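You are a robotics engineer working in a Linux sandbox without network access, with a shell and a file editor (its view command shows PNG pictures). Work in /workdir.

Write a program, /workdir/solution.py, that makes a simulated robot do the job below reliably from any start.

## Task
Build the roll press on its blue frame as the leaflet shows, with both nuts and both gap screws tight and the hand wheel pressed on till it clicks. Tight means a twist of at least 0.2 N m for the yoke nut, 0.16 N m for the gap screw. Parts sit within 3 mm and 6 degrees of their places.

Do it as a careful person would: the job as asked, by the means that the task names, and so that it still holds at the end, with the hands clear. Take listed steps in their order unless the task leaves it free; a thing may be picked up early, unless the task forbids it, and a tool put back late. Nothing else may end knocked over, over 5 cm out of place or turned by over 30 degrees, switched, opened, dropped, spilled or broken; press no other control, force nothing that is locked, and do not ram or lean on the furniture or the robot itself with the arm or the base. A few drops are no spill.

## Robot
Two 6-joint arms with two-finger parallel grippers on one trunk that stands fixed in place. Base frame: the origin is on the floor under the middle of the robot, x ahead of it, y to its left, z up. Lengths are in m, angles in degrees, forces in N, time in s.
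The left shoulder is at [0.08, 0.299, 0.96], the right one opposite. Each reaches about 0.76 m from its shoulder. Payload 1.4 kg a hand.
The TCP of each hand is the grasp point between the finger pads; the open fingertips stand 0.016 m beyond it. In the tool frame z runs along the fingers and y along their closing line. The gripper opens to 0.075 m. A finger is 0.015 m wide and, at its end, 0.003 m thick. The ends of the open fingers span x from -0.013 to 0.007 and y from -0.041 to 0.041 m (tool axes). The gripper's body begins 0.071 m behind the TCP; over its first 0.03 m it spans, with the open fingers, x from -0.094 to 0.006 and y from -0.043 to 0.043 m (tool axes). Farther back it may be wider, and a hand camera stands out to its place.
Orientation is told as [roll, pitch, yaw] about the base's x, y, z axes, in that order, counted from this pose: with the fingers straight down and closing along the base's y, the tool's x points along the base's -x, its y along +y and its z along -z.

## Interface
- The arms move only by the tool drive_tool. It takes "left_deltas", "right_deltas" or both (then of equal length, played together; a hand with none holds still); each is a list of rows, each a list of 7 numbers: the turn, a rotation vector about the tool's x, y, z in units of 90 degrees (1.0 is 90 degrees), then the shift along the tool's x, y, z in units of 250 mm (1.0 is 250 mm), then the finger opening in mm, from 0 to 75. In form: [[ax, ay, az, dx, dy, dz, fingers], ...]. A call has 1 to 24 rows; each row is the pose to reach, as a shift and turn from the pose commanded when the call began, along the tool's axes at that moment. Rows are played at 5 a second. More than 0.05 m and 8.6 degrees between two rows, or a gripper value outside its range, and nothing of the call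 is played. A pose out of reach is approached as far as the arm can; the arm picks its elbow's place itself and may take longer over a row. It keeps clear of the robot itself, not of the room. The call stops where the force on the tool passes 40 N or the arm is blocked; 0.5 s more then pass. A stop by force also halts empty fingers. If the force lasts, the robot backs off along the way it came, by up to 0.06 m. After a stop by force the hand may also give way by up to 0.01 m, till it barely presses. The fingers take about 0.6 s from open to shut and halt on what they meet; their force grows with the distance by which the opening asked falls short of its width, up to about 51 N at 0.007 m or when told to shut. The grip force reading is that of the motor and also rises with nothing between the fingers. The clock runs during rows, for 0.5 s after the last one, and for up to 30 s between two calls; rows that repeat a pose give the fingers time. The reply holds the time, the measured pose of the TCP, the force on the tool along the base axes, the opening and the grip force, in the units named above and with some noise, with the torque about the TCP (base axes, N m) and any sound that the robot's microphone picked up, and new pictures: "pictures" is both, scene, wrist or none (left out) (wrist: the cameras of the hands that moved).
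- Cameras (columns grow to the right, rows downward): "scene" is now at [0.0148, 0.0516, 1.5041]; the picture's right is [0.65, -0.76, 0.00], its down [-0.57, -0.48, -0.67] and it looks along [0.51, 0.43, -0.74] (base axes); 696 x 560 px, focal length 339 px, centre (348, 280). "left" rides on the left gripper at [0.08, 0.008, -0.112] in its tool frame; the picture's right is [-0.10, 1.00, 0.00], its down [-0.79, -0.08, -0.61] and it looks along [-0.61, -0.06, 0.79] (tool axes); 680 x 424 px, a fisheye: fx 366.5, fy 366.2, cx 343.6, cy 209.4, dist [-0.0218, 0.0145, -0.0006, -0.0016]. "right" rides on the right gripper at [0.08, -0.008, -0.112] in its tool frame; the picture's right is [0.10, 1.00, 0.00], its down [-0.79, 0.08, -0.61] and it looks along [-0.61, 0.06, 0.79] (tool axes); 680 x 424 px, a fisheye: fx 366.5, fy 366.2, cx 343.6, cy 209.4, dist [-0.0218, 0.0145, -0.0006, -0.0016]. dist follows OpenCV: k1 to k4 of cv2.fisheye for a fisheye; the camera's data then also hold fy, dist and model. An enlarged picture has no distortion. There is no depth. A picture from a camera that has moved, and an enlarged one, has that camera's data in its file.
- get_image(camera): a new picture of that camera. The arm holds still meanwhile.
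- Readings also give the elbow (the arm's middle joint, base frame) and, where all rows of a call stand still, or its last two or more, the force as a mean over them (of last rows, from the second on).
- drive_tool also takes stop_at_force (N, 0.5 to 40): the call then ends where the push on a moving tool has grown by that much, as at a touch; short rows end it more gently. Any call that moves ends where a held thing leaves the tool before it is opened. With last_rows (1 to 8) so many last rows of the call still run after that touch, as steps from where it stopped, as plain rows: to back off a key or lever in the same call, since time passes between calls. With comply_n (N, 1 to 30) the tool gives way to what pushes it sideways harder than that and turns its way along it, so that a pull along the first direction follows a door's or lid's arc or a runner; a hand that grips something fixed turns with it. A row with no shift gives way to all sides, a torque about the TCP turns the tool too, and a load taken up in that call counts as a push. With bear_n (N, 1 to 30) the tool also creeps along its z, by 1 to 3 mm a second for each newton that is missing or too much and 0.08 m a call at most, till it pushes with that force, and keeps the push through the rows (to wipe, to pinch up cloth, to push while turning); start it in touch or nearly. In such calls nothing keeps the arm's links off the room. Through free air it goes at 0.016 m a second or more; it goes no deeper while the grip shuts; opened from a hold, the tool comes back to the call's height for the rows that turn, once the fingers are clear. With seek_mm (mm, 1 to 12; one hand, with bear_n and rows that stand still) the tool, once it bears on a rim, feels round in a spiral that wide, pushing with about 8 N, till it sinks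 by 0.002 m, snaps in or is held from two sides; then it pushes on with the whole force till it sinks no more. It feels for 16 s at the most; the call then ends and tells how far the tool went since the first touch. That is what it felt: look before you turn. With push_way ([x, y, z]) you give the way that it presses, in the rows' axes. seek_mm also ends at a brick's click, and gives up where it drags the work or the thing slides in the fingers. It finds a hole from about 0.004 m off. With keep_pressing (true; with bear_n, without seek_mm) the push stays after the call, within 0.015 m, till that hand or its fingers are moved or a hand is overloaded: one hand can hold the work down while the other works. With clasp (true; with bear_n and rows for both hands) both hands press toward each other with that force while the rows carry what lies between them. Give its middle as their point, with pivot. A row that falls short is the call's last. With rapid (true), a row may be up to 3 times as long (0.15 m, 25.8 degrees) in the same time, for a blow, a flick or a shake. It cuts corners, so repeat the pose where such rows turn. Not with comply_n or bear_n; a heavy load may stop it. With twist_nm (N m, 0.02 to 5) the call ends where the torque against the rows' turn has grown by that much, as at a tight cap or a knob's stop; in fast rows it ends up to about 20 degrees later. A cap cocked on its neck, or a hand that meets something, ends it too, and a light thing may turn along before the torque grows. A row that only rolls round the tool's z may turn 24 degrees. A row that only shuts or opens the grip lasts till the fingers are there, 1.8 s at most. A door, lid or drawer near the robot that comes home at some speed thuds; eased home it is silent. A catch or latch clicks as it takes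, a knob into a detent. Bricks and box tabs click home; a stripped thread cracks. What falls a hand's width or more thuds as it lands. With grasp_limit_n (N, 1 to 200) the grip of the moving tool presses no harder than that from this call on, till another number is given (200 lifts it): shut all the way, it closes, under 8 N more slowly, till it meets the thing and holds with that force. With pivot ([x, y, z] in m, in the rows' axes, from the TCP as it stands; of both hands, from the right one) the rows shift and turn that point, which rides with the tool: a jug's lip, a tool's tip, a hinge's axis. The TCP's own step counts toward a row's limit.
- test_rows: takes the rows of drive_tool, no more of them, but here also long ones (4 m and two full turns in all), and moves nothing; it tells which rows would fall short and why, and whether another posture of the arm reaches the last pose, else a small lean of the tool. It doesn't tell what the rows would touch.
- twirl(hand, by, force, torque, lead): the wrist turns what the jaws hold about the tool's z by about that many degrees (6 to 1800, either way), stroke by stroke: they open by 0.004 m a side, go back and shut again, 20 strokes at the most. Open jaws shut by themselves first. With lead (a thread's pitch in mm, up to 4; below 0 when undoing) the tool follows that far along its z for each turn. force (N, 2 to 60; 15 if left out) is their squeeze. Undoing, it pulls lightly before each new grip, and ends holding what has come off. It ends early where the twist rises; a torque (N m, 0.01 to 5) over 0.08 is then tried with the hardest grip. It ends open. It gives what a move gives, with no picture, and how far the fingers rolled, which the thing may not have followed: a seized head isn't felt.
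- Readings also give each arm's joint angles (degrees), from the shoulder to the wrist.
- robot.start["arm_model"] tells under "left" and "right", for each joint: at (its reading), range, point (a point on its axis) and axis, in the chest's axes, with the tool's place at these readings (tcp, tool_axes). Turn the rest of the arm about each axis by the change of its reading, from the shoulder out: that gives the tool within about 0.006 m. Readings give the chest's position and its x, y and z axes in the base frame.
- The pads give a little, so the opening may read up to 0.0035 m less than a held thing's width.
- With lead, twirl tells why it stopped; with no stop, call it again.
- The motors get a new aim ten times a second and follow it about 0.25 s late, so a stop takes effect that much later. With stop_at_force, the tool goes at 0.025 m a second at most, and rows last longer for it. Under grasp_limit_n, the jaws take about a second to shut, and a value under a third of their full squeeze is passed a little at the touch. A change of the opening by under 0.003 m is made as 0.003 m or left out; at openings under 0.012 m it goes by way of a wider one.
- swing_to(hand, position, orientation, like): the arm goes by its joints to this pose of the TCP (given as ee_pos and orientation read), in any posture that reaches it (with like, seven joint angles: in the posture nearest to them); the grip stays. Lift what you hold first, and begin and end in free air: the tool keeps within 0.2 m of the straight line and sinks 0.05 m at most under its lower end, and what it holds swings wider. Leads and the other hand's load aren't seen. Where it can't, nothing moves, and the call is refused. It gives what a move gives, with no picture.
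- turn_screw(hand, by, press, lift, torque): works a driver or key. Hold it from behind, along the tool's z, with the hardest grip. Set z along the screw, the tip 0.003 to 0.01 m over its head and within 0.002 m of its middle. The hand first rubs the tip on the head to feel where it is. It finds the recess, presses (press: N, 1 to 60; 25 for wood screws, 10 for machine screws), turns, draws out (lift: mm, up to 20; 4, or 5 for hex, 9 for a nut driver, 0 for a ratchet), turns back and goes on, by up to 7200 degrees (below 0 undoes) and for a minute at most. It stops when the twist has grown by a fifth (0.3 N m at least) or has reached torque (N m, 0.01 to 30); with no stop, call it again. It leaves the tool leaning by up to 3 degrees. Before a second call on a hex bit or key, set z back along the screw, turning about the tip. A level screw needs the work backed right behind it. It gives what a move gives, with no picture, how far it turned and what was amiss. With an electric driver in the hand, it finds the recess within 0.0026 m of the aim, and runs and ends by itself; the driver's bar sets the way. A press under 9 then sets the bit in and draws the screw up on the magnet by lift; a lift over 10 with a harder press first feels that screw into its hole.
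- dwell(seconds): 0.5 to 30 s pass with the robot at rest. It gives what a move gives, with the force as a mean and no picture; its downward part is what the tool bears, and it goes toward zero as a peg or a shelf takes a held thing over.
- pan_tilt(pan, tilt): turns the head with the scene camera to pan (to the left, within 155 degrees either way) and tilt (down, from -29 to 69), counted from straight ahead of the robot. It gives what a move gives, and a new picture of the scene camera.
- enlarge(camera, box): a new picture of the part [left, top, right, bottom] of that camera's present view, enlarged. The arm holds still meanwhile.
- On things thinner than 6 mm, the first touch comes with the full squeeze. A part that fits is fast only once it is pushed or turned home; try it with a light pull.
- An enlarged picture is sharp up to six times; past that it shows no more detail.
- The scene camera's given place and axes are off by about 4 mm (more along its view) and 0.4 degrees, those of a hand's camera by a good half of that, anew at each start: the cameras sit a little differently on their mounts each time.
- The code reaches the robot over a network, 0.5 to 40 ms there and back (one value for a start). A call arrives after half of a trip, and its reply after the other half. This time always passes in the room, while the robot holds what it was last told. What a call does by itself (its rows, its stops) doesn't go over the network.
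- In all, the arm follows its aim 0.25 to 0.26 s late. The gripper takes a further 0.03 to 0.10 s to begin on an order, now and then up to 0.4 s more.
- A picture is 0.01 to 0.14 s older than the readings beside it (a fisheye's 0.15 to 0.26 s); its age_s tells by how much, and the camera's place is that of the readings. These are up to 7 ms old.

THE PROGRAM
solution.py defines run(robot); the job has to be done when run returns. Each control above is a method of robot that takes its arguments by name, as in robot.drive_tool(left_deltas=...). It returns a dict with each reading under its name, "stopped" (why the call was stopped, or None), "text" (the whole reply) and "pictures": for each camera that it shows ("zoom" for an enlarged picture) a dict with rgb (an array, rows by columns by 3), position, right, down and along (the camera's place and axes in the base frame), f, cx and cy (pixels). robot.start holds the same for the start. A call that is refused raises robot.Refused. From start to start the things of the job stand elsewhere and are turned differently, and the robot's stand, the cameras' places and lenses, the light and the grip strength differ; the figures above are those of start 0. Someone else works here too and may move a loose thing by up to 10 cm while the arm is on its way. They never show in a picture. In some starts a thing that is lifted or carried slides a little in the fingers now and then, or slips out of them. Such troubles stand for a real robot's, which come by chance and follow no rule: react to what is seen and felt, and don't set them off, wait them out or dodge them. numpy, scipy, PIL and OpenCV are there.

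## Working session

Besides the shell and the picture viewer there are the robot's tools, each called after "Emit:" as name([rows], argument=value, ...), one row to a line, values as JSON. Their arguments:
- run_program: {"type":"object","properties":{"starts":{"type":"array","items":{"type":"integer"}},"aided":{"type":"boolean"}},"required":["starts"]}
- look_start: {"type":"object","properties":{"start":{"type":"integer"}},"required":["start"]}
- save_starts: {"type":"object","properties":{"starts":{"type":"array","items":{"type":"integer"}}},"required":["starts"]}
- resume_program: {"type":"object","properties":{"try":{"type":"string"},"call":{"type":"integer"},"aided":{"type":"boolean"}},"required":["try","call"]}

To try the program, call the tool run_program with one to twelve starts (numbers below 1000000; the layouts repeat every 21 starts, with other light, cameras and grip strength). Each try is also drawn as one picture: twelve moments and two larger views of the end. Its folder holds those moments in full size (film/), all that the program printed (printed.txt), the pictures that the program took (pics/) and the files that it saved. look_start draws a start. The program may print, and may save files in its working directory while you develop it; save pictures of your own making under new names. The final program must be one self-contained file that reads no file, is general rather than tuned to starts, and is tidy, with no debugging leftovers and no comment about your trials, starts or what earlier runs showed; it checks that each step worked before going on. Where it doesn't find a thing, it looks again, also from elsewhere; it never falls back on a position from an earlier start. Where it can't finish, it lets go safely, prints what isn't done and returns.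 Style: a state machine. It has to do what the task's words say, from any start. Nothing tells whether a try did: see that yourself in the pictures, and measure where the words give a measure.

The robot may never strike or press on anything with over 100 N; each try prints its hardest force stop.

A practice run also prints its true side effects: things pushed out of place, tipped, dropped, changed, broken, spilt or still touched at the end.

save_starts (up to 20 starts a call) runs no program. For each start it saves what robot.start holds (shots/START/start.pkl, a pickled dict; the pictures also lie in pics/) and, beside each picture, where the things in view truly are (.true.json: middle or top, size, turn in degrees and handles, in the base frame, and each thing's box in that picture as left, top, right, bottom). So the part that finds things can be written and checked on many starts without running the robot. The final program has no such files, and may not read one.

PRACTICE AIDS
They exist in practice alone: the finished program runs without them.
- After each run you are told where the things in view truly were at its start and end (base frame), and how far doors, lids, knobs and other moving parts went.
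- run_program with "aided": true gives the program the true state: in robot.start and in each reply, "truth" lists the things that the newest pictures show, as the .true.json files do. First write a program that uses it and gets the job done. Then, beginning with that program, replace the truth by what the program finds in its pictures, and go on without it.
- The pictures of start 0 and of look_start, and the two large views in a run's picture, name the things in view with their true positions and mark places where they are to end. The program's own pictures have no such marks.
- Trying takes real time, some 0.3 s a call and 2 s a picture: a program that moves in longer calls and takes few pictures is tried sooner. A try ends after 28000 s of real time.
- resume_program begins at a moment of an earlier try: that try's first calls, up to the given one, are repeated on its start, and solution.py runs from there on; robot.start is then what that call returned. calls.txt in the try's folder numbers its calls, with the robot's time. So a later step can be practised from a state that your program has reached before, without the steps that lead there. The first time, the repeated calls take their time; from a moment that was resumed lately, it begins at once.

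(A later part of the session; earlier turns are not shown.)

```bash
cd /workdir; sed -n 1,420p src/j_job.py
```

```text
# ---------------------------------------------------------------- the job

PARKED, LEANING = np.array([[0, 10, 95, 60, 90, 0], [25, 42, 62, 50, 90, 0]]) * DEG
PATIENCE = 8  # the setbacks at one step after which the job is given up
STANDOFF = 5 * MM  # how far before its guides a part is lined up
# Where its guides are tried if it does not go in at once: along the hand's reach and along its closing line.
FEELERS = np.array([(0, 0), (0, 0), (1.5, 0), (-1.5, 0), (0, 1), (0, -1), (3, 0), (-3, 0), (4.5, 0), (-4.5, 0)]) * MM
# A table's way over its pins: how far beyond them, as seen from the shoulder, how high over them, and the push.
SWEEP = np.array([(1, 7, 0), (-0.5, 5, 0), (-1.7, 2.5, 0), (-1.7, 0.5, 0), (-1.3, 0, 0.5), (-0.9, 0, 1.1)]
                 + [(x, 0, 1.3) for x in np.arange(-0.25, 7, 0.75)])
SEATED = 3 * MM  # how far short of its seat a part may be
HANGING = "a feed table hangs on its pins"
RAILS = 47 * MM  # the opening at which the fingertips meet a table's rails
GLIDE_PACE = np.array([1, 0.9, 2, 1.5, 2, 2]) * DEG  # of the joints, in a row
PITCH = 1.25 * MM
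TIGHT = {NUT: 0.2, SCREW: 0.16}
DRAG, FREE_TWIST = 0.1, 0.1  # what the joints' friction adds to the reading of a twist, and the most that a free thread takes
NEARLY_DOWN = 3 * MM


def tolerance(across, along, turn, line, axle=np.zeros(3)):
    """Weights for a miss: so much across a line, so much along it, and so much of a turn count as 1.
    A turn about the axle matters little."""
    weights = np.zeros((6, 6))
    weights[:3, :3] = (np.eye(3) - np.outer(line, line)) / across + np.outer(line, line) / along
    weights[3:, 3:] = (np.eye(3) - 0.7 * np.outer(axle, axle)) / turn
    return weights


def fit_in_guides(view, seat, blockers):
    """The best fit of a part that is in its seat or on its way there; in doubt, the seated one."""
    kind = seat.kind
    info = np.linalg.inv(np.linalg.inv(spread((0.5, 0.5, 1.5), 1)) + np.outer(kind.spin, kind.spin) * (8 * DEG) ** 2)
    rises = np.arange(0, seat.entry + 4 * MM, 3 * MM)
    fits = [search_pose(kind.shape, seat.at(rise), info, view, blockers, 0, kind.spins) for rise in rises]
    fit = max(fits, key=lambda f: f.merit + 0.08 * (seat.rise(f.T) < 2.5 * MM))
    note("check", seat.name, round(fit.share, 2), fit.count, pose_step(seat.T, fit.T) / UNITS, round(fits[0].merit, 2), round(max(f.merit for f in fits[2:]), 2))  # DEV
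    return fit


def pushing(force):
    return np.r_[force, 0, 0, 0]


class Job:
    """A state machine: each state is a method that returns the next one. A step that fails raises Trouble."""

    def __init__(self, robot):
        self.robot = robot
        self.hands, self.arms = [Arm(robot, hand) for hand in SIDE], []  # all arms, and those that reach the frame
        self.seats = press_seats()  # the ones that are still empty
        self.pan = robot.start["head pan, tilt"][0]
        self.bench = self.wide = self.busy = self.move = self.winding = None
        self.height = None  # how far the nut or screw that is on its thread has still to go
        self.troubles, self.failed, self.searched = [], [], False

    def run(self, state):
        while state and len(self.troubles) < PATIENCE + 5:
            checkpoint(self, state)  # DEV
            try:
                state = state()
            except (Trouble, ValueError, self.robot.Refused) as trouble:
                note("TROUBLE", traceback.format_exc() if isinstance(trouble, ValueError) else trouble)  # DEV
                self.troubles.append(str(trouble))
                state = self.recover
        if self.seats:
            print(f"Stopped: {self.troubles[-1]}. Not done: {', '.join(seat.name for seat in self.seats)}.")
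        else:
            print("The roll press is built.")

    def recover(self):
        """Get the hand free, then go on from what is seen."""
        arm, move = self.busy, self.move
        if move:
            self.failed.append((move.arm, move.grip))
            move.arm.aim_known = False
        if arm and arm.load:
            return self.put_back if len(self.troubles) < PATIENCE + 2 else self.let_go
        if arm and arm.opening < arm.width - 2 * MM:
            arm.grip(arm.width + 6 * MM)
        if len(self.troubles) >= PATIENCE:
            return self.finish
        if self.bench is None:
            return self.begin
        return self.inspect if self.height is not None or move and self.over_seat(move.arm) else self.survey

    def let_go(self):
        """Lower a part that can be brought nowhere until it rests on what is under it, and leave it there."""
        arm = self.busy
        height = lowest(arm.load.kind.shape, arm.held())
        arm.anchor()
        arm.go(shifted(arm.tool(), -height * EZ), free=False, stop_at_force=8)
        arm.unload()
        arm.grip(arm.width + 8 * MM)
        arm.anchor()
        arm.go(shifted(arm.tool(), 50 * MM * EZ))
        return self.finish

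    def finish(self):
        self.park()

    # ---- moving about

    def parked(self, arm):
        return PARKED + JOINT[0] * (-SIDE[arm.hand] * self.pan - 80) * DEG

    def travel(self, arm, goal):
        """Take an arm, with what it holds, to a tool pose or to joint angles; the other arm makes room first."""
        if self.busy not in (None, arm):
            self.park()
        arm.aim_known &= arm is self.busy and arm.load is not None
        self.busy = arm
        for berth in (15 * MM, 20 * MM, 45 * MM):
            arm.anchor()
            arm.follow(passage(arm, arm.solve(goal)[0] if goal.ndim == 2 else goal, self.bench.solids(), berth))
            if not arm.stopped:
                return
            if berth > 15 * MM:
                arm.anchor()
                arm.follow(way_back(arm, 60 * MM), free=False)
        raise Trouble("the arm is held up on its way")

    def park(self):
        if self.busy is not None:
            self.travel(self.busy, self.parked(self.busy))
            self.busy = None

    def blockers(self, arm=None, without=None):
        """What may hide things from a camera."""
        things = [(shape, T, -CHEST_MARGIN * MM if shape is CHEST else 0.5 * MM) for shape, T in self.bench.solids(without)]
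        return things + ([(hand_shape(arm.hand, arm.width, False), arm.tool(), 1.5 * MM)] if arm else [])

    def least_share(self, kind):
        """How much of a part's outline a picture must confirm; less after each setback."""
        return max(0.3, kind.sure - 0.05 * len(self.troubles))

    # ---- getting to know the bench

    def begin(self):
        """Swing the arms out of the view and find the frame."""
        for arm in self.hands:
            arm.swing(self.parked(arm))
        for turn in (0, 45, -45, 90, -90):
            self.wide = View(self.robot.pan_tilt(pan=float(np.clip(self.pan + turn, -150, 150)), tilt=54)["pictures"]["scene"])
            frame = find_frame(self.robot, self.wide)
            if frame is not None:
                break
        else:
            raise Trouble("the blue frame is not to be seen")
        self.wide.T = inv(frame) @ self.wide.told
        self.bench = Bench(inv(turned(frame, self.wide.told[:3, 3], np.cross(frame[:3, 2], EZ))), find_leaflet(self.wide))
        for arm in self.hands:
            arm.stand(self.bench.base)
        note("frame", frame[:3, 3], heading(frame) / DEG)  # DEV
        return self.survey

    def close_up(self, points):
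        return enlarged(self.robot, self.wide, points)

    def take_stock(self, views, close_up, arm=None):
        """List the loose parts from these pictures; one that they do not show stays where it was last seen.
        Pictures that an arm is out for only add what is missing."""
        kinds, known, self.bench.parts = [seat.kind for seat in self.seats], self.bench.parts, []
        blockers = self.blockers(arm)
        found = detect(views, kinds, blockers)
        for part in [p for p in found if p.certain() and not arm] + known + found:
            places = sum(LOOKS[kind] is LOOKS[part.kind] for kind in kinds)
            if sum(LOOKS[p.kind] is LOOKS[part.kind] for p in self.bench.parts) < places and not any(map(part.overlaps, self.bench.parts)):
                self.bench.add(part)
        rolls = [part for part in self.bench.parts if part.kind in ROLLS]
        ends = [measure_roll(roll, close_up, blockers) if roll in found else float(roll.kind is UPPER_ROLL) for roll in rolls]
        for roll, end in zip(rolls, ends):
            roll.kind = UPPER_ROLL if LOWER_ROLL not in kinds or end > (np.mean(ends) if len(ends) > 1 else 0.3) else LOWER_ROLL
        note("stock", len(self.bench.parts), "of", len(kinds), np.array(ends), [(p.kind.name[:6], np.round(p.middle()[:2] / MM).astype(int).tolist(), round(float(p.merit), 2)) + (() if p.stand or p.T[2, 2] > 0.9 else (p.T[2, :3].round(1).tolist(),)) for p in self.bench.parts if p in found and not any(norm(p.middle() - k.middle()) < 0.012 for k in known)])  # DEV

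    def survey(self):
        """Look over the whole bench with the head camera."""
        self.park()
        size = np.diff(BENCH_AREA, axis=0)[0] / (2, 4)
        middles = [np.r_[BENCH_AREA[0] + size * (i + 0.5, j + 0.5), 0] for i in range(2) for j in range(4)]
        views = [self.close_up(around(middle, size / 2 + 0.02, (0, 0.04))) for middle in middles]
        keep_views(views)  # DEV
        self.take_stock(list(filter(None, views)), self.close_up)
        self.searched = False
        return self.choose if self.arms else self.calibrate

    def calibrate(self):
        """Each arm that reaches the frame looks at it from several sides."""
        useful = []
        for arm in self.hands:
            views = [(0.06 * EZ, 0, 5, 0.38), (0.06 * EZ, 35, 5, 0.32), (0.06 * EZ, -35, 5, 0.32), (0.08 * EZ, 0, 40, 0.3)]
            if norm(apply(arm.base, shoulder(arm.hand))[:2]) > 0.7:
                continue
            fits = 0
            for target, *how in views:
                T = vantage(arm, target, self.bench.solids(), *how)
                if T is not None:
                    self.travel(arm, T)
                    search = (0.08, 0.03, 0.02, 0.02)[fits]
                    view = arm.look(around(np.zeros(3), 0.1 + search, (0, 0.12)))
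                    fits += arm.locate(view, FRAME, np.eye(4), np.zeros((6, 6)), self.blockers(arm)[1:], search, 0.4).share >= 0.4
            if fits < 2:
                raise Trouble("a hand camera does not find the frame")
            useful.append(arm)
        if not useful:
            raise Trouble("the frame is out of reach")
        note("calibrated", [(a.hand, a.state[BASE] / MM, a.state[OFFSETS] / DEG) for a in useful])  # DEV
        self.arms = useful
        return self.choose

    def search(self):
        """Look for missing parts: behind each shoulder while that arm leans away, then with the hand cameras,
        first where the last part was handled."""
        self.searched = True
        for arm in self.arms:
            shade = self.wide.on_level(self.wide.project(apply(arm.base, shoulder(arm.hand)) + 0.1 * EZ), 0)
            if (BENCH_AREA[0] < shade[:2]).all() and (shade[:2] < BENCH_AREA[1]).all():
                self.travel(arm, LEANING)
                views = [self.close_up(around(shade + y * EY, 0.15, (0, 0.04))) for y in (-0.08, 0.08)]
                keep_views(views)  # DEV
                self.take_stock(list(filter(None, views)), self.close_up, arm)
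        near = self.move.part.middle() if self.move else np.zeros(3)
        spots = [np.array([x, y, 0]) for x in (-0.17, 0.1) for y in (-0.42, -0.17, 0.1, 0.35)]
        for spot in sorted(spots, key=lambda spot: norm((spot - near)[:2])):
            if len(self.bench.parts) >= len(self.seats):
                break
            arm = min(self.arms, key=lambda a: norm(apply(a.base, shoulder(a.hand)) - spot))
            poses = (vantage(arm, spot, self.bench.solids(), turn, -35, 0.33) for turn in (0, 45, -45, 90, -90))
            T = next((T for T in poses if T is not None), None)
            if T is not None:
                self.travel(arm, T)
                view = arm.look()
                keep_views([view])  # DEV
                self.take_stock([view], arm.look, arm)
        return self.choose

    # ---- taking a part

    def choose(self):
        """Plan the next move."""
        if not self.seats or len(self.troubles) >= PATIENCE:
            return self.finish
        if len(self.bench.parts) < len(self.seats) and not self.searched:
            return self.search
        seat, self.move = self.seats[0], None
        parts = [part for part in self.bench.parts if part.kind is seat.kind]
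        if not parts:
            raise Trouble(f"no {seat.kind.name} is to be seen")
        self.move = move = best_move(self.arms, parts, seat, self.bench, self.failed)
        if move is None:
            raise Trouble(f"no arm can bring the {seat.name} to its place")
        note("plan", seat.name, move.seat.name[:5], move.note, (move.part.T @ move.take)[:3, 2], (move.seat.T @ move.give)[:3, 2], move.release / MM)  # DEV
        return self.pick

    def sight_part(self, search, strictness):
        """Fit the part that is to be taken in a new picture; tells how far it lies from where it was thought to.
        Where the fit is poor, the other ways in which it can lie are tried."""
        move = self.move
        arm, part, kind, before = move.arm, move.part, move.part.kind, move.part.T
        view = arm.look(around(part.middle(), 0.8 * kind.shape.size + search, (-0.02, 0.02)))
        blockers, least = self.blockers(arm, part), strictness * self.least_share(kind)
        fit = arm.locate(view, kind.shape, before, kind.doubt(before, 3, 3, 0.7 if part.stand else 0.2), blockers, search, least, kind.guesses)
        note("part", kind.name, round(fit.share, 2), pose_step(before, fit.T) / UNITS)  # DEV
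        if fit.share < kind.sure + 0.15:
            other = identify(view, [kind], apply(fit.T, LOOKS[kind].patch), blockers)
            note("  other", other and (round(other.merit, 2), round(fit.merit, 2), other.T[2, :3]))  # DEV
            if other and other.merit > fit.merit + 0.12:
                part.T, part.stand = other.T, other.stand
                return np.inf
        if fit.share < least:
            self.bench.parts.remove(part)
            raise Trouble(f"the {kind.name} is not where it was seen")
        if kind is LOWER_ROLL and (long_end(view, fit.T, blockers) or 0) > 0.5:
            for roll in [p for p in self.bench.parts if p.kind in ROLLS]:
                roll.kind = UPPER_ROLL if roll is part else LOWER_ROLL
            raise Trouble("the roll under the hand is the upper one")
        part.T, grasp = kind.levelled(before, fit.T), before @ move.take
        move.take = kind.own_turn(part.T[:3, :3].T @ before[:3, :3]) @ move.take
        step = pose_step(grasp, part.T @ move.take)
        return norm(step[:3]) + 0.04 * norm(step[3:])

    def pick(self):
        move = self.move
        arm, part = move.arm, move.part
        hover = hover_over(part.kind) * EZ
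        arm.opening = move.grip.wide
        self.travel(arm, shifted(part.T @ move.take, hover))
        if self.sight_part(15 * MM, 1) > 15 * MM:
            self.troubles.append(f"the {part.kind.name} does not stay in its place")
            return self.choose
        above = shifted(part.T @ move.take, hover)
        if norm((above - arm.tool())[:2, 3]) > 4 * MM:
            arm.go(above)
        arm.go(part.T @ move.take)
        if self.sight_part(4 * MM, 0.75) > 8 * MM:
            self.troubles.append(f"the {part.kind.name} does not stay in its place")
            arm.go(shifted(arm.tool(), hover))
            return self.choose
        T = part.T @ move.take
        if arm.settle(T, T[:3, 3], tolerance(1.5 * MM, 1.5 * MM, 2 * DEG, EZ), 10) > 1.6:
            raise Trouble(f"the fingers do not get round the {part.kind.name}")
        arm.grip(0)
        note("width", arm.width / MM, move.grip.width / MM)  # DEV
        if abs(arm.width + 0.5 * MM - move.grip.width) > 3 * MM:
            raise Trouble(f"the grip on the {part.kind.name} failed")
        self.bench.take(part)
        arm.take(part.kind, step_pose(move.take, pose_step(T, arm.tool()) * (1, 0, 1, 0, 1, 0)))
        arm.go(shifted(arm.tool(), hover))
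        return self.carry

    # ---- bringing it

    def hold(self):
        """The tool's pose in the axes of the held part, as that is to be turned in its seat."""
        hold = self.move.arm.hold()
        return self.move.seat.kind.own_turn(self.move.give[:3, :3] @ hold[:3, :3].T) @ hold

    def tool_for(self, rise):
        """The tool's pose that brings the held part to its seat, so far short of it."""
        return self.move.seat.at(rise) @ self.hold()

    def rise(self):
        return self.move.seat.rise(self.move.arm.held())

    def over_seat(self, arm):
        move = self.move
        return move.seat in self.seats and norm((move.seat.T @ move.give - arm.tool())[:2, 3]) < 40 * MM

    def landmark(self, arm):
        """The shape by which a hand camera finds the frame at this stage, and the kinds of parts that it takes in."""
        kinds = [seat.kind for seat in self.seats]
        if kinds[0] is TABLE and arm.stretch() > 0:
            return PRESS, [HALF, DOUBLE, YOKE, *ROLLS, *THREADED]
        return (FRAME, []) if YOKE in kinds else (YOKED, [YOKE])

    def sight_press(self, arm, seat, part, search):
        """Fit the frame in a new picture, around the seat that is being filled by a part with this pose.
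        Gives that picture, or None if it does not show the frame."""
        shape, kinds = self.landmark(arm)
        scope, tries = around(apply(seat.at(seat.entry), seat.kind.shape.middle), 0.07, (-0.07, 0.03)), ((search, 0.3), (search + 12 * MM, 0.2))
        if shape is PRESS:  # the arm is at full stretch, where it bends and strays the most
            scope, tries = around(np.zeros(3), 0.075, (0.02, 0.14)), ((10 * MM, 0.38), (20 * MM, 0.3))
            arm.doubt[LOCAL, LOCAL] += np.linalg.inv(spread((3, 1.2, 3), 0.1))
        for reach, least in tries:
            others = [b for b in self.blockers(arm)[1:] if all(b[0] is not kind.shape for kind in kinds)]
            view = arm.look(scope)
            fit = arm.locate(view, shape, np.eye(4), np.zeros((6, 6)), others + [(seat.kind.shape, part, 2 * MM)], reach, least)
            if fit.share >= least:
                return view
            note("  poor frame", fit.share)  # DEV
            arm.doubt[LOCAL, LOCAL] += np.linalg.inv(spread(3, 0.2))
        return None

    def sight_frame(self, search=3 * MM):
        if not self.sight_press(self.move.arm, self.move.seat, self.move.arm.held(), search):
            raise Trouble("the hand camera does not find the frame")

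    def sight_held(self):
        """Fit the held part in a close picture, if need be as one that has slid or turned; tells whether it is seen."""
        arm, kind = self.move.arm, self.move.seat.kind
        T, grip, blockers = arm.held(), inv(arm.hold()), self.blockers(arm)
        nods = [inv(grip) @ turned(grip, 8 * MM * EZ, a * DEG * EY) for a in (-30, -20, -10, 10, 20, 30)]
        if seen_edges(kind.shape, T, arm.lens.at(arm.camera()), blockers)[4].sum() < 15:
            return False
        for margin, doubt, guesses in ((4 * MM, spread((2, 1, 2), (0.7, 2, 0.7)), []), (15 * MM, spread((6, 1.5, 6), (2, 15, 2)), nods)):
            view = arm.look(np.vstack([apply(shifted(T, margin * e), kind.shape.cloud) for e in (EZ, -EZ, EY, -EY, EX, -EX)]), 70)
            info = np.linalg.inv(carried_over(grip, np.linalg.inv(doubt)) + np.outer(kind.spin, kind.spin) * (8 * DEG) ** 2)
            fit = search_pose(kind.shape, arm.held(), info, view, self.blockers(arm), margin + MM, kind.guesses + guesses)
            note("held", round(fit.share, 2), fit.count, pose_step(arm.held(), fit.T) / UNITS)  # DEV
            if fit.share >= self.least_share(kind):
                arm.load.seen = inv(view.T) @ fit.T
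                return True
        return False

    def revise(self):
        """Make sure that the part can be put in as it now lies in the fingers."""
        seat = self.move.seat
        slide = pose_step(seat.T @ self.move.give, self.tool_for(0))
        if norm(slide[:3]) > 5 * MM or norm(slide[3:]) > 6 * DEG:
            move = revised_move(self.move, self.bench)
            note("revised", slide / UNITS, move and move.release / MM)  # DEV
            if move is None:
                raise Trouble(f"the {seat.name} has slid in the fingers")
            self.move = move

    def carry(self):
        arm, seat = self.move.arm, self.move.seat
        self.travel(arm, self.tool_for(seat.approach))
        if seat not in self.seats:
            return self.lay_down
        self.sight_frame(10 * MM)
        if not self.sight_held():
            raise Trouble(f"the {seat.name} is not seen in the fingers")
        self.revise()
        if seat.kind is TABLE and arm.solve(self.tool_for(seat.entry))[0][2] < 48 * DEG:
            return self.slide_on
        weights = tolerance(1.5 * MM, 8 * MM, 2 * DEG, seat.way, seat.T[:3, :3] @ seat.kind.spin[3:])
        arm.settle(self.tool_for(seat.approach), seat.tip(seat.approach), weights, 3)
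        return self.insert

    def put_back(self):
        """Take a part that cannot be put in as it is held back to the bench."""
        move = self.move
        arm, part = move.arm, move.part
        if self.over_seat(arm):
            self.glide(move.seat.approach, move.give)
        self.move = best_set_down(move, self.bench)
        if self.move is None:
            arm.take(part.kind, move.take)
            self.move = Move(arm, move.grip, part, move.take, spare_seat(part.kind, part.T), move.take, 0.0)
        return self.carry

    def lay_down(self):
        """Set the part on the bench. One that has turned too far in the fingers is left to right itself there."""
        move = self.move
        arm, seat, seen = move.arm, move.seat, move.arm.load.seen
        self.sight_held()
        if Spot([arm], seat.kind, seat.T, self.bench.solids(), present_holds(arm)).best(move.grip)[0] == np.inf:
            arm.load.seen = seen
        arm.go(self.tool_for(8 * MM))
```

```bash
cd /workdir; sed -n 420,810p src/j_job.py
```

```text
        arm.go(self.tool_for(8 * MM))
        arm.settle(self.tool_for(6 * MM), seat.tip(6 * MM), tolerance(3 * MM, 2 * MM, 2 * DEG, EZ), 3)
        self.advance(-2 * MM, 1.5)
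        T = arm.held()
        arm.unload()
        arm.grip(move.grip.wide)
        self.bench.add(Part(seat.kind, shifted(seat.T, (apply(T, seat.kind.shape.middle) - apply(seat.T, seat.kind.shape.middle)) * (1, 1, 0)),
                            move.part.stand if seat.T is move.part.T else None))
        arm.go(shifted(arm.tool(), seat.approach * EZ))
        return self.choose

    # ---- putting it in

    def lead(self):
        """The joints' step that advances the held part by a metre, and where that takes the part. As few joints as
        possible share in it: friction then holds the others where they are."""
        arm, way = self.move.arm, self.move.seat.way
        J = arm.slopes(arm.angles(), arm.held()[:3, 3])[:3]
        joints = [1] if way[2] < 0 else [0] if abs(unit(J[:, 0]) @ way) > 0.9 else [0, 3]
        step = np.linalg.lstsq(J[:, joints], way, rcond=None)[0] @ JOINT[joints]
        step /= way @ J @ step
        return step, J @ step

    def advance(self, rise, push=None):
        """Move the held part in or out, up to this rise; with a push, it may meet something."""
        arm, way = self.move.arm, self.move.seat.way
        options = {} if push is None else dict(push=pushing(push * way), free=False)
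        arm.follow([arm.angles() + (self.rise() - rise) * self.lead()[0]], **options)

    def align(self, shift):
        """Creep to where an advance leads the part into its guides, until a picture confirms the place."""
        arm, seat = self.move.arm, self.move.seat
        lever = {YOKE: 70, LOWER_ROLL: 40, UPPER_ROLL: 40, WHEEL: 27}.get(seat.kind, 20)
        for _ in range(4):
            if self.rise() < seat.entry + 2 * MM:
                self.advance(seat.entry + STANDOFF)
            arm.anchor()
            self.sight_frame()
            line = self.lead()[1]
            start = shift - STANDOFF * line
            T, point = shifted(self.tool_for(seat.entry), start), seat.tip(seat.entry) + start
            weights = tolerance(0.7 * MM, 4 * MM, 0.7 / lever, unit(line), seat.T[:3, :3] @ seat.kind.spin[3:])
            if norm(weights @ arm.miss(T, point)) < 1:
                return
            miss = arm.settle(T, point, weights, 6)
        if miss > 5:
            raise Trouble(f"the {seat.name} cannot be lined up")

    def depth(self):
        """How far the held part is in its guides, allowing for the bending of the arm under its push."""
        arm, seat = self.move.arm, self.move.seat
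        push = max(0.0, -(arm.force + arm.weight * EZ) @ seat.way)
        return seat.entry - self.rise() - push * (seat.way @ arm.slopes(arm.angles())[:3]) ** 2 @ (2 / RIGIDITY)

    def dive(self):
        """Lead the part into its guides; tells whether it went in."""
        arm, seat = self.move.arm, self.move.seat
        if seat.kind in (NUT, SCREW, WHEEL):
            self.advance(seat.entry - 7 * MM, 2.5)
            self.sight_press(arm, seat, arm.held(), 3 * MM)
            note("dive", offset(self), (seat.entry - self.rise()) / MM, self.move.arm.force)  # DEV
            depth = seat.entry - self.rise()
            if seat.kind is NUT and depth > 8 * MM:
                raise Trouble(f"the {seat.name} does not meet its thread")
            return depth > (3 if seat.kind is WHEEL else 1.3) * MM
        for push in (0, 2.5, 5):
            self.advance(seat.entry - 7 * MM, push)
            note("dive", offset(self), self.depth() / MM, self.move.arm.force)  # DEV
            if self.depth() > min(4 * MM, max(2.5 * MM, seat.entry - self.move.release)):
                return True
        return False

    def feelers(self):
        """The shifts with which the part is tried in its guides, one after the other."""
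        way = self.move.seat.way
        far = unit(np.cross(way, self.move.arm.tool()[:3, 1]))
        return FEELERS @ [far, np.cross(far, way)]

    def glide(self, rise, hold, shift=np.zeros(3)):
        """Lead the hand along the seat's own way, until a part so held is at this rise and so far aside."""
        arm, seat = self.move.arm, self.move.seat
        rises = np.linspace(seat.rise(arm.tool() @ inv(hold)), rise, 50)
        route = [arm.reaching(shifted(seat.at(r), shift * ramp(-abs(r - rise), -3 * MM, 0)) @ hold, seat.tip(r)) for r in rises]
        arm.anchor()
        arm.follow(paced(arm, route, 1.3 * DEG, GLIDE_PACE))

    def sight_anew(self):
        """Draw the part back to where it is well seen, and see how it lies in the fingers."""
        self.line_up(self.move.seat.approach, np.zeros(3), 3 * MM)
        self.sight_held()
        self.revise()

    def near_guides(self):
        seat = self.move.seat
        rise = seat.entry + STANDOFF + 2 * MM
        if seat.swing:
            self.glide(rise, self.hold())
        else:
            self.move.arm.go(self.tool_for(rise))

    def insert(self):
        seat = self.move.seat
        self.near_guides()
        for tries, shift in enumerate(self.feelers()):
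            if tries % 3 == 1:
                self.advance(seat.entry + STANDOFF)
                if not self.sight_held() and tries > 1:
                    self.sight_anew()
                    self.near_guides()
                self.revise()
            self.align(shift)
            if self.dive():
                return self.start_thread if seat.kind in THREADED else self.press_on if seat.kind is WHEEL else self.lower
        raise Trouble(f"the {seat.name} does not go in")

    def line_up(self, rise, shift, within):
        """Bring the part about to this rise, until a picture shows it in line with the shoulder and its seat."""
        arm, seat = self.move.arm, self.move.seat
        weights = tolerance(40 * MM, within, 1.2 * DEG, arm.across(), arm.across())
        T, point = shifted(self.tool_for(rise), shift), seat.tip(rise) + shift
        for _ in range(5):
            if abs(self.rise() - rise) > 3.5 * MM + within:
                self.glide(rise, self.hold(), shift)
            else:
                arm.settle(T, point, weights, 1, 0)
            self.sight_frame()
            if norm(weights @ arm.miss(T, point)) < 1.3 and abs(self.rise() - rise) < 10 * MM:
                break

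    def sweep(self, shift):
        """Draw a table outward over the tops of its pins under a light push; tells whether it has sunk onto them.
        While shoulder and elbow both slide and neither turns back, even a stretched arm keeps close to its aim."""
        arm, seat = self.move.arm, self.move.seat
        out, tip = np.cross(arm.across(), EZ), seat.tip(seat.entry) + shift
        steps = shift + SWEEP[:, :2] @ [out, EZ] * MM
        self.line_up(seat.entry + SWEEP[0, 1] * MM, steps[0] * (1, 1, 0), 0.6 * MM)
        note("lined", offset(self), arm.q[2] / DEG, true_off(arm))  # DEV
        route = np.array([arm.reaching(shifted(self.tool_for(seat.entry), step), tip) for step in steps])
        route[:, [0, 4, 5]] = arm.angles()[[0, 4, 5]]
        pushes = SWEEP[1:, 2:] * np.r_[-EZ, np.cross(tip - arm.tool(route[-1])[:3, 3], -EZ)]
        ways, motors, _ = arm.leading(route)
        ways[2:, 1], ways[3:, 2] = 1, -1
        for aims in np.split([arm.aiming(*row) for row in zip(motors, ways, pushes)], [7, 10, 13]):
            arm.send([*aims, aims[-1]])
            note("  swept", offset(self), arm.q[2] / DEG, arm.force, true_off(arm))  # DEV
            depth, beyond = seat.entry - self.rise(), (arm.held() - seat.T)[:3, 3] @ out - shift @ out
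            if arm.stopped or depth > 5.5 * MM or beyond > 5.5 * MM or arm.force @ out < -10:
                break
        seen = self.sight_press(arm, seat, arm.held(), 3 * MM)
        note("dive", offset(self), (seat.entry - self.rise()) / MM, self.move.arm.force, true_off(arm))  # DEV
        return seen and seat.entry - self.rise() > 2.3 * MM and norm((arm.held() - seat.T)[:2, 3]) < 5 * MM

    def slide_on(self):
        """Put a table on its pins at the end of the arm's reach."""
        for tries, aside in enumerate(np.array([0, 0, 0, 1, -1]) * MM):
            if tries == 2:
                self.sight_anew()
            if self.sweep(aside * self.move.arm.across()):
                return self.release
        raise Trouble(f"the {self.move.seat.name} does not go on its pins")

    def lower(self):
        move = self.move
        if self.rise() > move.release + 1.5 * MM:
            move.arm.go(self.tool_for(move.release - 1 * MM), stride=6 * MM, free=False)
        note("lowered", offset(self), move.release / MM, move.arm.force)  # DEV
        return self.release

    def press_on(self):
        """Slide the wheel along its shaft, then push harder and harder until it clicks."""
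        arm, seat = self.move.arm, self.move.seat
        arm.heard = ""
        for push in (3, 8, 20, 26, 32, 37):
            force = push * seat.way
            route = np.vstack([arm.angles(), arm.line(self.tool_for(max(0.0, self.rise() - 12 * MM)), 5 * MM)])
            aims = arm.leading(route, np.r_[force, np.cross((arm.held() - arm.tool())[:3, 3], force)])[2]
            arm.send([*aims] + [aims[-1]] * 3)
            note("push", push, offset(self), arm.force, arm.width / MM)  # DEV
            if "snap" in arm.heard or "click" in arm.heard:
                arm.send([arm.resting(arm.angles())] * 3)
                return self.release
        raise Trouble("the hand wheel does not click")

    def release(self):
        move = self.move
        arm, seat = move.arm, move.seat
        move.give = self.hold()
        arm.unload()
        arm.grip(move.grip.loose)
        self.withdraw()
        return self.complete if seat.kind is WHEEL else self.inspect

    def withdraw(self):
        """Take the empty hand back from the seat. Fingers that catch on the gap screws are drawn together."""
        arm, seat, give = self.move.arm, self.move.seat, self.move.give
        if not seat.swing:
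            arm.go(seat.at(seat.approach) @ give)
            return
        self.glide(seat.approach, give)
        arm.rest()
        note("withdrawn", (arm.tool() - seat.T @ give)[:3, 3] / MM, arm.force)  # DEV
        if 15 * MM < seat.rise(arm.tool() @ inv(give)) < seat.approach - 20 * MM:
            arm.grip(RAILS)
            self.glide(seat.approach, give)

    def pat(self):
        """Press a table that hangs on its pins home by its rails."""
        arm, seat, give = self.move.arm, self.move.seat, self.move.give
        hand, aside = hand_shape(arm.hand, RAILS), np.sign(seat.T[0, 3]) * 3 * MM * EX
        touch = next(rise for rise in np.arange(60) * MM
                     if gap(hand, shifted(seat.T, aside + rise * EZ) @ give, [(TABLE.shape, seat.T)]) > 0)
        arm.opening = RAILS
        self.travel(arm, seat.at(seat.approach) @ give)
        self.sight_press(arm, seat, seat.T, 10 * MM)
        self.glide(touch + 10 * MM, give, aside)
        arm.rest()
        drop = max(0.0, seat.rise(arm.tool() @ inv(give)) - touch) + 1 * MM
        step = -drop * JOINT[1] / arm.slopes(arm.angles())[2, 1]
        arm.follow(arm.angles() + np.outer((0.5, 1, 1), step), pushing(-1.3 * EZ), False)
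        note("patted", touch / MM, drop / MM, (arm.tool() - seat.T @ give)[:3, 3] / MM, arm.force)  # DEV
        self.withdraw()
        return self.inspect

    def looks_at_seat(self):
        """Pictures of the seat, each with what hides things in it and the share of an outline that counts as seen:
        from where the hand is, from the head, then from other sides."""
        arm, seat = self.busy or self.move.arm, self.move.seat
        middle = apply(seat.T, seat.kind.shape.middle)
        yield self.sight_press(arm, seat, seat.T, 3 * MM), self.blockers(arm), 0.3
        self.park()
        yield self.close_up(around(middle, 0.1, (-0.03, 0.05))), self.blockers(), 0.45 if seat.kind is TABLE else 0.6
        for turn in (25, -25):
            T = vantage(arm, middle, self.bench.solids(), turn, 5, 0.3)
            if T is not None:
                self.travel(arm, T)
                yield self.sight_press(arm, seat, seat.T, 10 * MM), self.blockers(arm), 0.3

    def inspect(self):
        """See that the part is in its seat. One that is stuck on its way there is taken anew."""
        seat, rises, self.height = self.move.seat, [], None
        for view, blockers, least in self.looks_at_seat():
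            fit = view and fit_in_guides(view, seat, blockers)
            if fit and fit.share > least:
                rises.append(seat.rise(fit.T))
                if seat.kind in THREADED:
                    self.height = rises[-1]
                    return self.reach_knob
                if seat.kind is TABLE and rises[-1] > SEATED / 2 and self.troubles.count(HANGING) < 2:
                    self.troubles.append(HANGING)
                    return self.pat
                if rises[-1] < SEATED and seat.kind is not WHEEL:
                    return self.complete
        self.troubles.append(f"the {seat.name} is not in its place")
        if not rises:
            return self.survey
        self.bench.parts.append(Part(seat.kind, seat.at(np.median(rises))))
        return self.choose

    def complete(self):
        seat = self.seats.pop(0)
        self.bench.press.append((seat.kind.shape, seat.T))
        self.move = self.winding = self.height = None
        self.troubles, self.failed = [], []
        return self.choose

    # ---- turning nuts and screws

    def start_thread(self):
        """The first stroke, made with the grip that brought the part."""
        move = self.move
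        arm, seat, route = move.arm, move.seat, [move.arm.angles()] * 2
        for turn in np.arange(5, 101, 5) * DEG:
            T = turned(arm.tool(), seat.T[:3, 3], -turn * EZ)
            q, room = arm.solve(T)
            cramped = room < 8 * DEG or gap(hand_shape(arm.hand, move.grip.wide), T, self.bench.solids()) < 3 * MM
            if room < 0 or turn > FIRST_STROKE and cramped:
                break
            route.append(q)
        note("first stroke", 5 * len(route) - 10)  # DEV
        self.height = self.rise()
        arm.unload()
        arm.follow(paced(arm, route, STROKE_TURN, STROKE_PACE), pushing(3 * seat.way), False)
        arm.grip(move.grip.wide)
        arm.go(shifted(arm.tool(), 25 * MM * EZ))
        return self.reach_knob

    def sight_knob(self):
        """Measure how far the nut or screw has still to go, from where the line of sight to it meets its axis."""
        arm, seat = self.winding.arm, self.winding.seat
        kind, T = seat.kind, seat.at(self.height)
        self.sight_press(arm, seat, T, 4 * MM)
        view = arm.look(around(T[:3, 3], 0.02, (-0.005, kind.shape.high[2] + 0.005)), 70)
        fit = search_pose(kind.shape, T, spread((0.7, 0.7, 2), (0.3, 0.3, 10)), view, self.blockers(arm), 3 * MM, kind.spins)
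        knob = apply(fit.T, kind.shape.high * EZ)
        sight = knob - view.T[:3, 3]
        if fit.share > 0.3:
            self.height = max(0.0, seat.rise(shifted(fit.T, sight * ((T[:3, 3] - knob)[:2] @ sight[:2]) / (sight[:2] @ sight[:2]))))
        note("knob", round(fit.share, 2), pose_step(seat.T, fit.T) / UNITS, self.height / MM)  # DEV

    def reach_knob(self):
        seat = self.seats[0]
        w = self.winding = self.winding or best_winding(self.arms, seat, self.bench.solids())
        note("winding", w.arm.hand, w.grip.T[:3, 2], w.grip.pad / MM, w.low / DEG, w.high / DEG)  # DEV
        w.arm.opening = w.grip.wide
        self.bench.press.append((seat.kind.shape, seat.at(self.height)))
        try:
            self.travel(w.arm, w.tool(w.high, self.height + 25 * MM))
        finally:
            self.bench.press.pop()
        self.sight_knob()
        w.arm.go(w.tool(w.high, self.height))
        return self.wind

    def twist(self):
        """The torque with which the hand turns the part."""
        arm = self.winding.arm
        return (arm.torque + np.cross((arm.tool() - self.winding.seat.T)[:3, 3], arm.force))[2]

    def close_in(self, bearing, within):
        """Bring the open fingers round the middle of the knob."""
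        w = self.winding
        T = w.tool(bearing, self.height)
        w.arm.anchor()
        if w.arm.settle(T, apply(T, w.grip.pad), tolerance(within, within, 4 * DEG, EZ), 6) > 2:
            raise Trouble(f"the fingers do not get round the {w.seat.name}")

    def stroke(self):
        """Forth with a light grip, which slides once the part is down, and back with open fingers.
        Tells whether the part held against it."""
        w = self.winding
        arm, light = w.arm, w.grip.width - 4.5 * MM
        self.close_in(w.high, 2.5 * MM)
        arm.follow(w.arc(w.low, self.height), free=False, opening=light)
        empty, firm = arm.width < light + 1.2 * MM, arm.stopped or self.twist() > FREE_TWIST
        note("stroke", (inv(w.tool(w.low, self.height)) @ arm.tool())[:3, 3] / MM, arm.force, round(self.twist(), 2), arm.width / MM)  # DEV
        if arm.stopped or empty:
            arm.grip(w.grip.wide)
            arm.anchor()
            if self.height > NEARLY_DOWN or not firm:
                raise Trouble(f"the fingers lose the {w.seat.name}")
        self.height = max(0.0, self.height - PITCH * (w.high - w.low) / (2 * np.pi))
        arm.follow(w.arc(w.high, self.height), opening=w.grip.wide)
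        return firm

    def wind(self):
        """Some strokes, then a look at how far the part has come."""
        w, before = self.winding, self.height
        strokes = int(np.clip((before + 1 * MM) / PITCH * 2 * np.pi / (w.high - w.low), 2, 6))
        firm = any(self.stroke() and self.height < NEARLY_DOWN for _ in range(strokes))
        self.sight_knob()
        stalled = before - self.height < 0.2 * MM
        if self.height < NEARLY_DOWN and (firm or stalled):
            return self.tighten
        if stalled:
            raise Trouble(f"the {w.seat.name} does not go down")
        if before - self.height > 1 * MM:
            self.troubles = self.troubles[:-1]
        return self.wind

    def tighten(self):
        """Small steps with the hardest grip, until it slides or the twist is well past the one asked for."""
        w = self.winding
        arm, seat = w.arm, w.seat
        bearing = min(w.high, (w.low + w.high) / 2 + 20 * DEG)
        arm.follow(w.arc(bearing, self.height))
        self.close_in(bearing, 1.5 * MM)
        arm.grip(0)
        route = np.array([arm.solve(turned(arm.tool(), seat.T[:3, 3], -turn * DEG * EZ))[0] for turn in np.arange(0, 36, 2)])
        twists = [0.0, 0.0]
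        for aim in arm.leading(route)[2]:
            arm.send([aim] * 2)
            twists.append(self.twist() - DRAG)
            if arm.stopped or min(twists[-2:]) > 2 * TIGHT[seat.kind] or len(twists) > 7 and max(twists) < FREE_TWIST:
                break
        note("twists", np.array(twists))  # DEV
        arm.send([arm.resting(arm.angles())] * 2)
        arm.grip(w.grip.wide)
        self.sight_knob()
        arm.go(shifted(arm.tool(), 25 * MM * EZ))
        if sorted(twists)[-2] < TIGHT[seat.kind] + 0.03:
            raise Trouble(f"the {seat.name} is not tight")
        if self.height > NEARLY_DOWN:
            raise Trouble(f"the {seat.name} binds before it is down")
        return self.complete


def run(robot):
    if develop(robot):  # DEV
        return  # DEV
    job = Job(robot)
    job.run(job.begin)
```

```bash
cd /workdir; cat src/e_parts.py; cat w/t108.py
```

```text
# ---------------------------------------------------------------- kinds of parts

class Rest:
    """A way in which a part lies: its pose over the origin, the turn after which it looks the same again, its stand,
    and whether parts are laid out so."""

    def __init__(self, T, period, stand, usual):
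        self.T, self.period, self.stand, self.usual = T, period, stand, usual


class Grip:
    """The tool's pose in a part's axes, with a spot of the finger pads (x, z) on a point of the part.
    Bearing and tilt are counted in `axes`."""

    def __init__(self, point, bearing, tilt, width, cost=0.0, pad=(0, 8), play=6, axes=np.eye(3)):
        self.pad, self.width, self.cost = np.array([pad[0], 0, pad[1]]) * MM, width * MM, cost
        self.T = pose(np.array(point) * MM, axes @ tool_axes(tilt * DEG, bearing * DEG)) @ pose(-self.pad)
        self.wide, self.loose = min(width + 14, 75) * MM, (width + play) * MM


class Kind:
    """A kind of part. A half turn about each of `flips`, or any turn about `axle`, leaves it as it is; its rim has
    so many `lobes`. It can lie with any of `ups` pointing up, or so high on a stand. A fit is sure from the share `sure`."""

    def __init__(self, name, shape, weight, grips, ups, sure, flips=(), axle=None, lobes=1, stand=None, centre=None):
        self.name, self.shape, self.weight, self.grips, self.sure = name, shape, weight, grips, sure
        self.axle, self.centre = axle, shape.middle if centre is None else centre
        self.spin = np.zeros(6) if axle is None else np.r_[0, 0, 0, axle]
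        self.turns = [np.eye(4)] + [turned(np.eye(4), shape.middle, np.pi * axis) for axis in flips]
        if axle is not None:
            self.turns = [pose(R=rot(a * DEG * axle)) for a in range(0, 360, 6)]
        spins = [pose(R=rot(a * 120 * DEG / lobes * axle)) for a in (-1, 1) if lobes > 1]
        slides = [pose(a * MM * axle) @ spin for a in (-3, 3) for spin in [np.eye(4)] + spins if lobes == TEETH]
        self.spins, self.guesses = spins, spins + slides
        self.holds = np.array([[turn @ grip.T for turn in self.turns] for grip in grips])
        self.rests = [self.lying(unit(up), stand is None and abs(up[2]) == 1) for up in ups]
        if stand is not None:
            self.rests.insert(0, Rest(pose(stand[1] * MM * EZ), self.lying(EZ, True).period, stand[0], True))

    def lying(self, up, usual):
        R = rot(np.arccos(up[2]) * unit(np.cross(up, EZ) + 1e-9 * EY))
        T = pose(R=R) @ pose(-self.shape.middle)
        same = sum(up @ turn[:3, :3] @ up > 0.9999 for turn in self.turns)
        return Rest(shifted(T, -lowest(self.shape, T) * EZ), 2 * np.pi / same, None, usual)

    def own_turn(self, R):
        """The turn nearest to R that leaves the part as it is."""
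        if self.axle is None:
            return max(self.turns, key=lambda turn: np.trace(turn[:3, :3].T @ R))
        u = np.roll(self.axle, 1)
        v = np.cross(self.axle, u)
        return pose(R=rot(self.axle * np.arctan2(v @ R @ u - u @ R @ v, u @ R @ u + v @ R @ v)))

    def freedoms(self, T):
        """The steps that the part can make as it lies, as columns: two shifts, a turn on the bench, and its spin."""
        up, none = T[2, :3], np.zeros(3)
        return np.array([np.r_[T[0, :3], none], np.r_[T[1, :3], none], np.r_[np.cross(self.shape.middle, up), up], self.spin]).T

    def doubt(self, T, shift_mm, turn_deg, height_mm=0.2):
        """The covariance of the pose of a part that lies about at T."""
        F = self.freedoms(T) * (shift_mm * MM, shift_mm * MM, turn_deg * DEG, 8 * DEG)
        return F @ F.T + np.linalg.inv(spread(height_mm, 0.2 + 0.3 * height_mm))

    def levelled(self, T, fitted):
        """The pose nearest to `fitted` in which the part lies as it does at T."""
        for _ in range(2):
            F = self.freedoms(T)
            units = np.r_[1, 1, 1, [self.shape.size] * 3]
            x, y, turn, spin = np.linalg.lstsq(F * units[:, None], pose_step(T, fitted) * units, rcond=1e-4)[0]
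            T = shifted(turned(T, apply(T, self.shape.middle), turn * EZ), (x, y, 0)) @ pose(R=rot(spin * F[3:, 3]))
        return T


def pinches(bearing, width, middle, spots, step=5, **options):
    """Grips from all round the closing line on the spots (x, y, z, cost), each from its own side of the part's middle."""
    return [Grip(spot[:3], bearing, tilt, width, spot[3], **options) for spot in spots for tilt in range(-180, 180, step)
            if np.subtract(spot[:3], middle) @ tool_axes(tilt * DEG, bearing * DEG)[:, 2] < 3]


def bearing_grips(high, faces):
    """On the side faces near a face that is given as (height, way into the part); or on the ends of a flange."""
    spots = [(0, 5, 0)] + [(i * x, depth, cost) for x, depth, cost in ((6, 4.5, 0.2), (11, 3.5, 0.6), (9, 0, 1)) for i in (-1, 1)]
    sides = [(x, 0, z + way * depth, cost) for z, way in faces for x, depth, cost in spots]
    flanges = [(0, y, z + way * 5, MAKESHIFT) for z, way in faces for y in (-9, 9)]
    return pinches(0, 25, (0, 0, high / 2), sides) + pinches(90, 39.4, (0, 0, high / 2), flanges)


def roll_kind(name, long_end, weight, centre):
    grips = [Grip((0, 8, 0), bearing, tilt, 32.8, abs(tilt) / 60, (-3, 4)) for bearing in (-90, 90) for tilt in range(-10, 41, 10)]
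    return Kind(name, roll_shape(long_end), weight, grips, [(0, -0.015, 1)], 0.35, (), EY, TEETH, (RACK, 31), centre * MM * EY)


def yoke_grips():
    tilts = range(-20, 71, 5)
    bar = [Grip((0, y, 12), bearing, tilt, 24.2, abs(y) / 15) for y in (0, -18, 18) for bearing in (-90, 90) for tilt in tilts]
    return bar + [Grip((x, y, 11), bearing, tilt, 24, 1.5) for x in (-26, 26) for y in (-66, 66) for bearing in (0, 180) for tilt in tilts]


def table_grips():
    """On the rails, the tray's ends, the foot, or across one rail. The grips on a far corner of the rails reach down
    behind the yoke."""
    rails = [(0, 0, 32, 0)] + [(i * x, 0, z, cost) for x, z, cost in ((9, 33, 0.3), (16, 35, 1)) for i in (-1, 1)]
    corner = [Grip((20.9, 0, 36.8), 0, tilt, 54, 1.5 + 7 * max(0, tilt - 51), (2.3, 11), 3.2) for tilt in np.r_[36:52, 51.5, 52, 52.5]]
    ends = pinches(90, 41.8, (0, 0, 20), [(0, y, 32, 1.5) for y in (0, -18, 18)])
    foot = [g for bearing, width in ((0, 40), (90, 20)) for g in pinches(bearing, width, (0, 0, 20), [(0, 0, 6, MAKESHIFT)])]
    edge = [Grip((i * x, y, 32.3), 90, tilt, 9, MAKESHIFT, axes=rot(i * 90 * DEG * EY))
            for i in (-1, 1) for x, y in ((17, 27), (16, 29)) for tilt in range(-75, -24, 5)]
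    return pinches(0, 54, (0, 0, 20), rails) + corner + ends + foot + edge


MAKESHIFT = 2.0  # a grip that costs just this much serves only to lay a part down differently
HALF = Kind("half bearing", bearing_shape(HALF_HIGH, False), 1.0, bearing_grips(HALF_HIGH, [(HALF_HIGH, -1), (0, 1)]),
            [EZ, -EZ, EX, EY], 0.55, [EZ])
DOUBLE = Kind("double bearing", bearing_shape(DOUBLE_HIGH, True), 2.0, bearing_grips(DOUBLE_HIGH, [(DOUBLE_HIGH, -1)]),
              [EZ, EX, EY], 0.55, [EX, EY, EZ])
LOWER_ROLL, UPPER_ROLL = roll_kind("lower roll", False, 6.7, 9), roll_kind("upper roll", True, 6.9, 6)
YOKE = Kind("yoke", add_yoke(Shape(1.8), 0).done(), 5.3, yoke_grips(), [EZ], 0.5)
NUT = Kind("yoke nut", nut_shape(), 0.5, pinches(0, 23.2, (0, 0, 10.5), [(0, 0, 13.5, 0), (0, 0, 8, 0.5)], pad=(1, 10)),
           [EZ, -EZ, EX], 0.42, (), EZ)
SCREW = Kind("gap screw", screw_shape(), 0.5, pinches(0, 30.2, (0, 0, 44), [(0, 0, 46, 0), (0, 0, 40, 1)]),
             [(1, 0, 0.3), EX, -EZ], 0.42, (), EZ, 12, (SCREW_BLOCK, 4))
TABLE = Kind("feed table", table_shape(), 0.5, table_grips(), [EZ, -EZ, (1, 0, 0.392), (0, 1, 0.252)], 0.4, [EZ])
WHEEL = Kind("hand wheel", wheel_shape(), 0.5, pinches(90, 60.8, (0, 10, 0), [(0, 7, 0, 0), (0, 16, 0, 1)], 10, pad=(-3, 4)),
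             [EY, -EY, EZ, (0, -1, 0.98)], 0.45, (), EY, 14, (CRADLE, 36))
KINDS = [HALF, DOUBLE, LOWER_ROLL, UPPER_ROLL, YOKE, NUT, SCREW, TABLE, WHEEL]
ROLLS, THREADED = (LOWER_ROLL, UPPER_ROLL), (NUT, SCREW)
exec(open('/workdir/w/dev.py').read())
import time
def plan(job,seat=None):
    seat=seat or job.seats[0]; t0=time.time()
    m=best_move(job.arms,[p for p in job.bench.parts if p.kind is seat.kind],seat,job.bench,[])
    print(seat.name, m and (m.note, m.grip.width, (m.part.T@m.take)[:3,2], (m.seat.T@m.give)[:3,2], m.seat.T[2,:3]), round(time.time()-t0,1)); return m
plan(loadck('runs/045_start237/c1328_choose.ck'))
plan(loadck('runs/061_start250/c1118_choose.ck'))
plan(loadck('runs/061_start242/c0155_choose.ck'))
job=loadck('runs/061_start246/c0633_choose.ck')
for n in (637,651,655,615,619):
    shape,T,info,v,bl,search,fit=loadkept(glob.glob(f'runs/061_start246/k{n:04d}_*')[0])
    t0=time.time(); o=identify(v,[NUT],apply(fit.T,LOOKS[NUT].patch),bl); print(n,round(fit.share,2),round(fit.merit,2),o and (round(o.merit,2),o.T[2,:3],o.middle()/MM),round(time.time()-t0,1))
    if n==637: other=o
p=[p for p in job.bench.parts if p.kind is NUT][0]; p.T=other.T
for _ in range(4):
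    m=plan(job)
    if m is None or m.seat in job.seats: break
    p.T=m.seat.T
```

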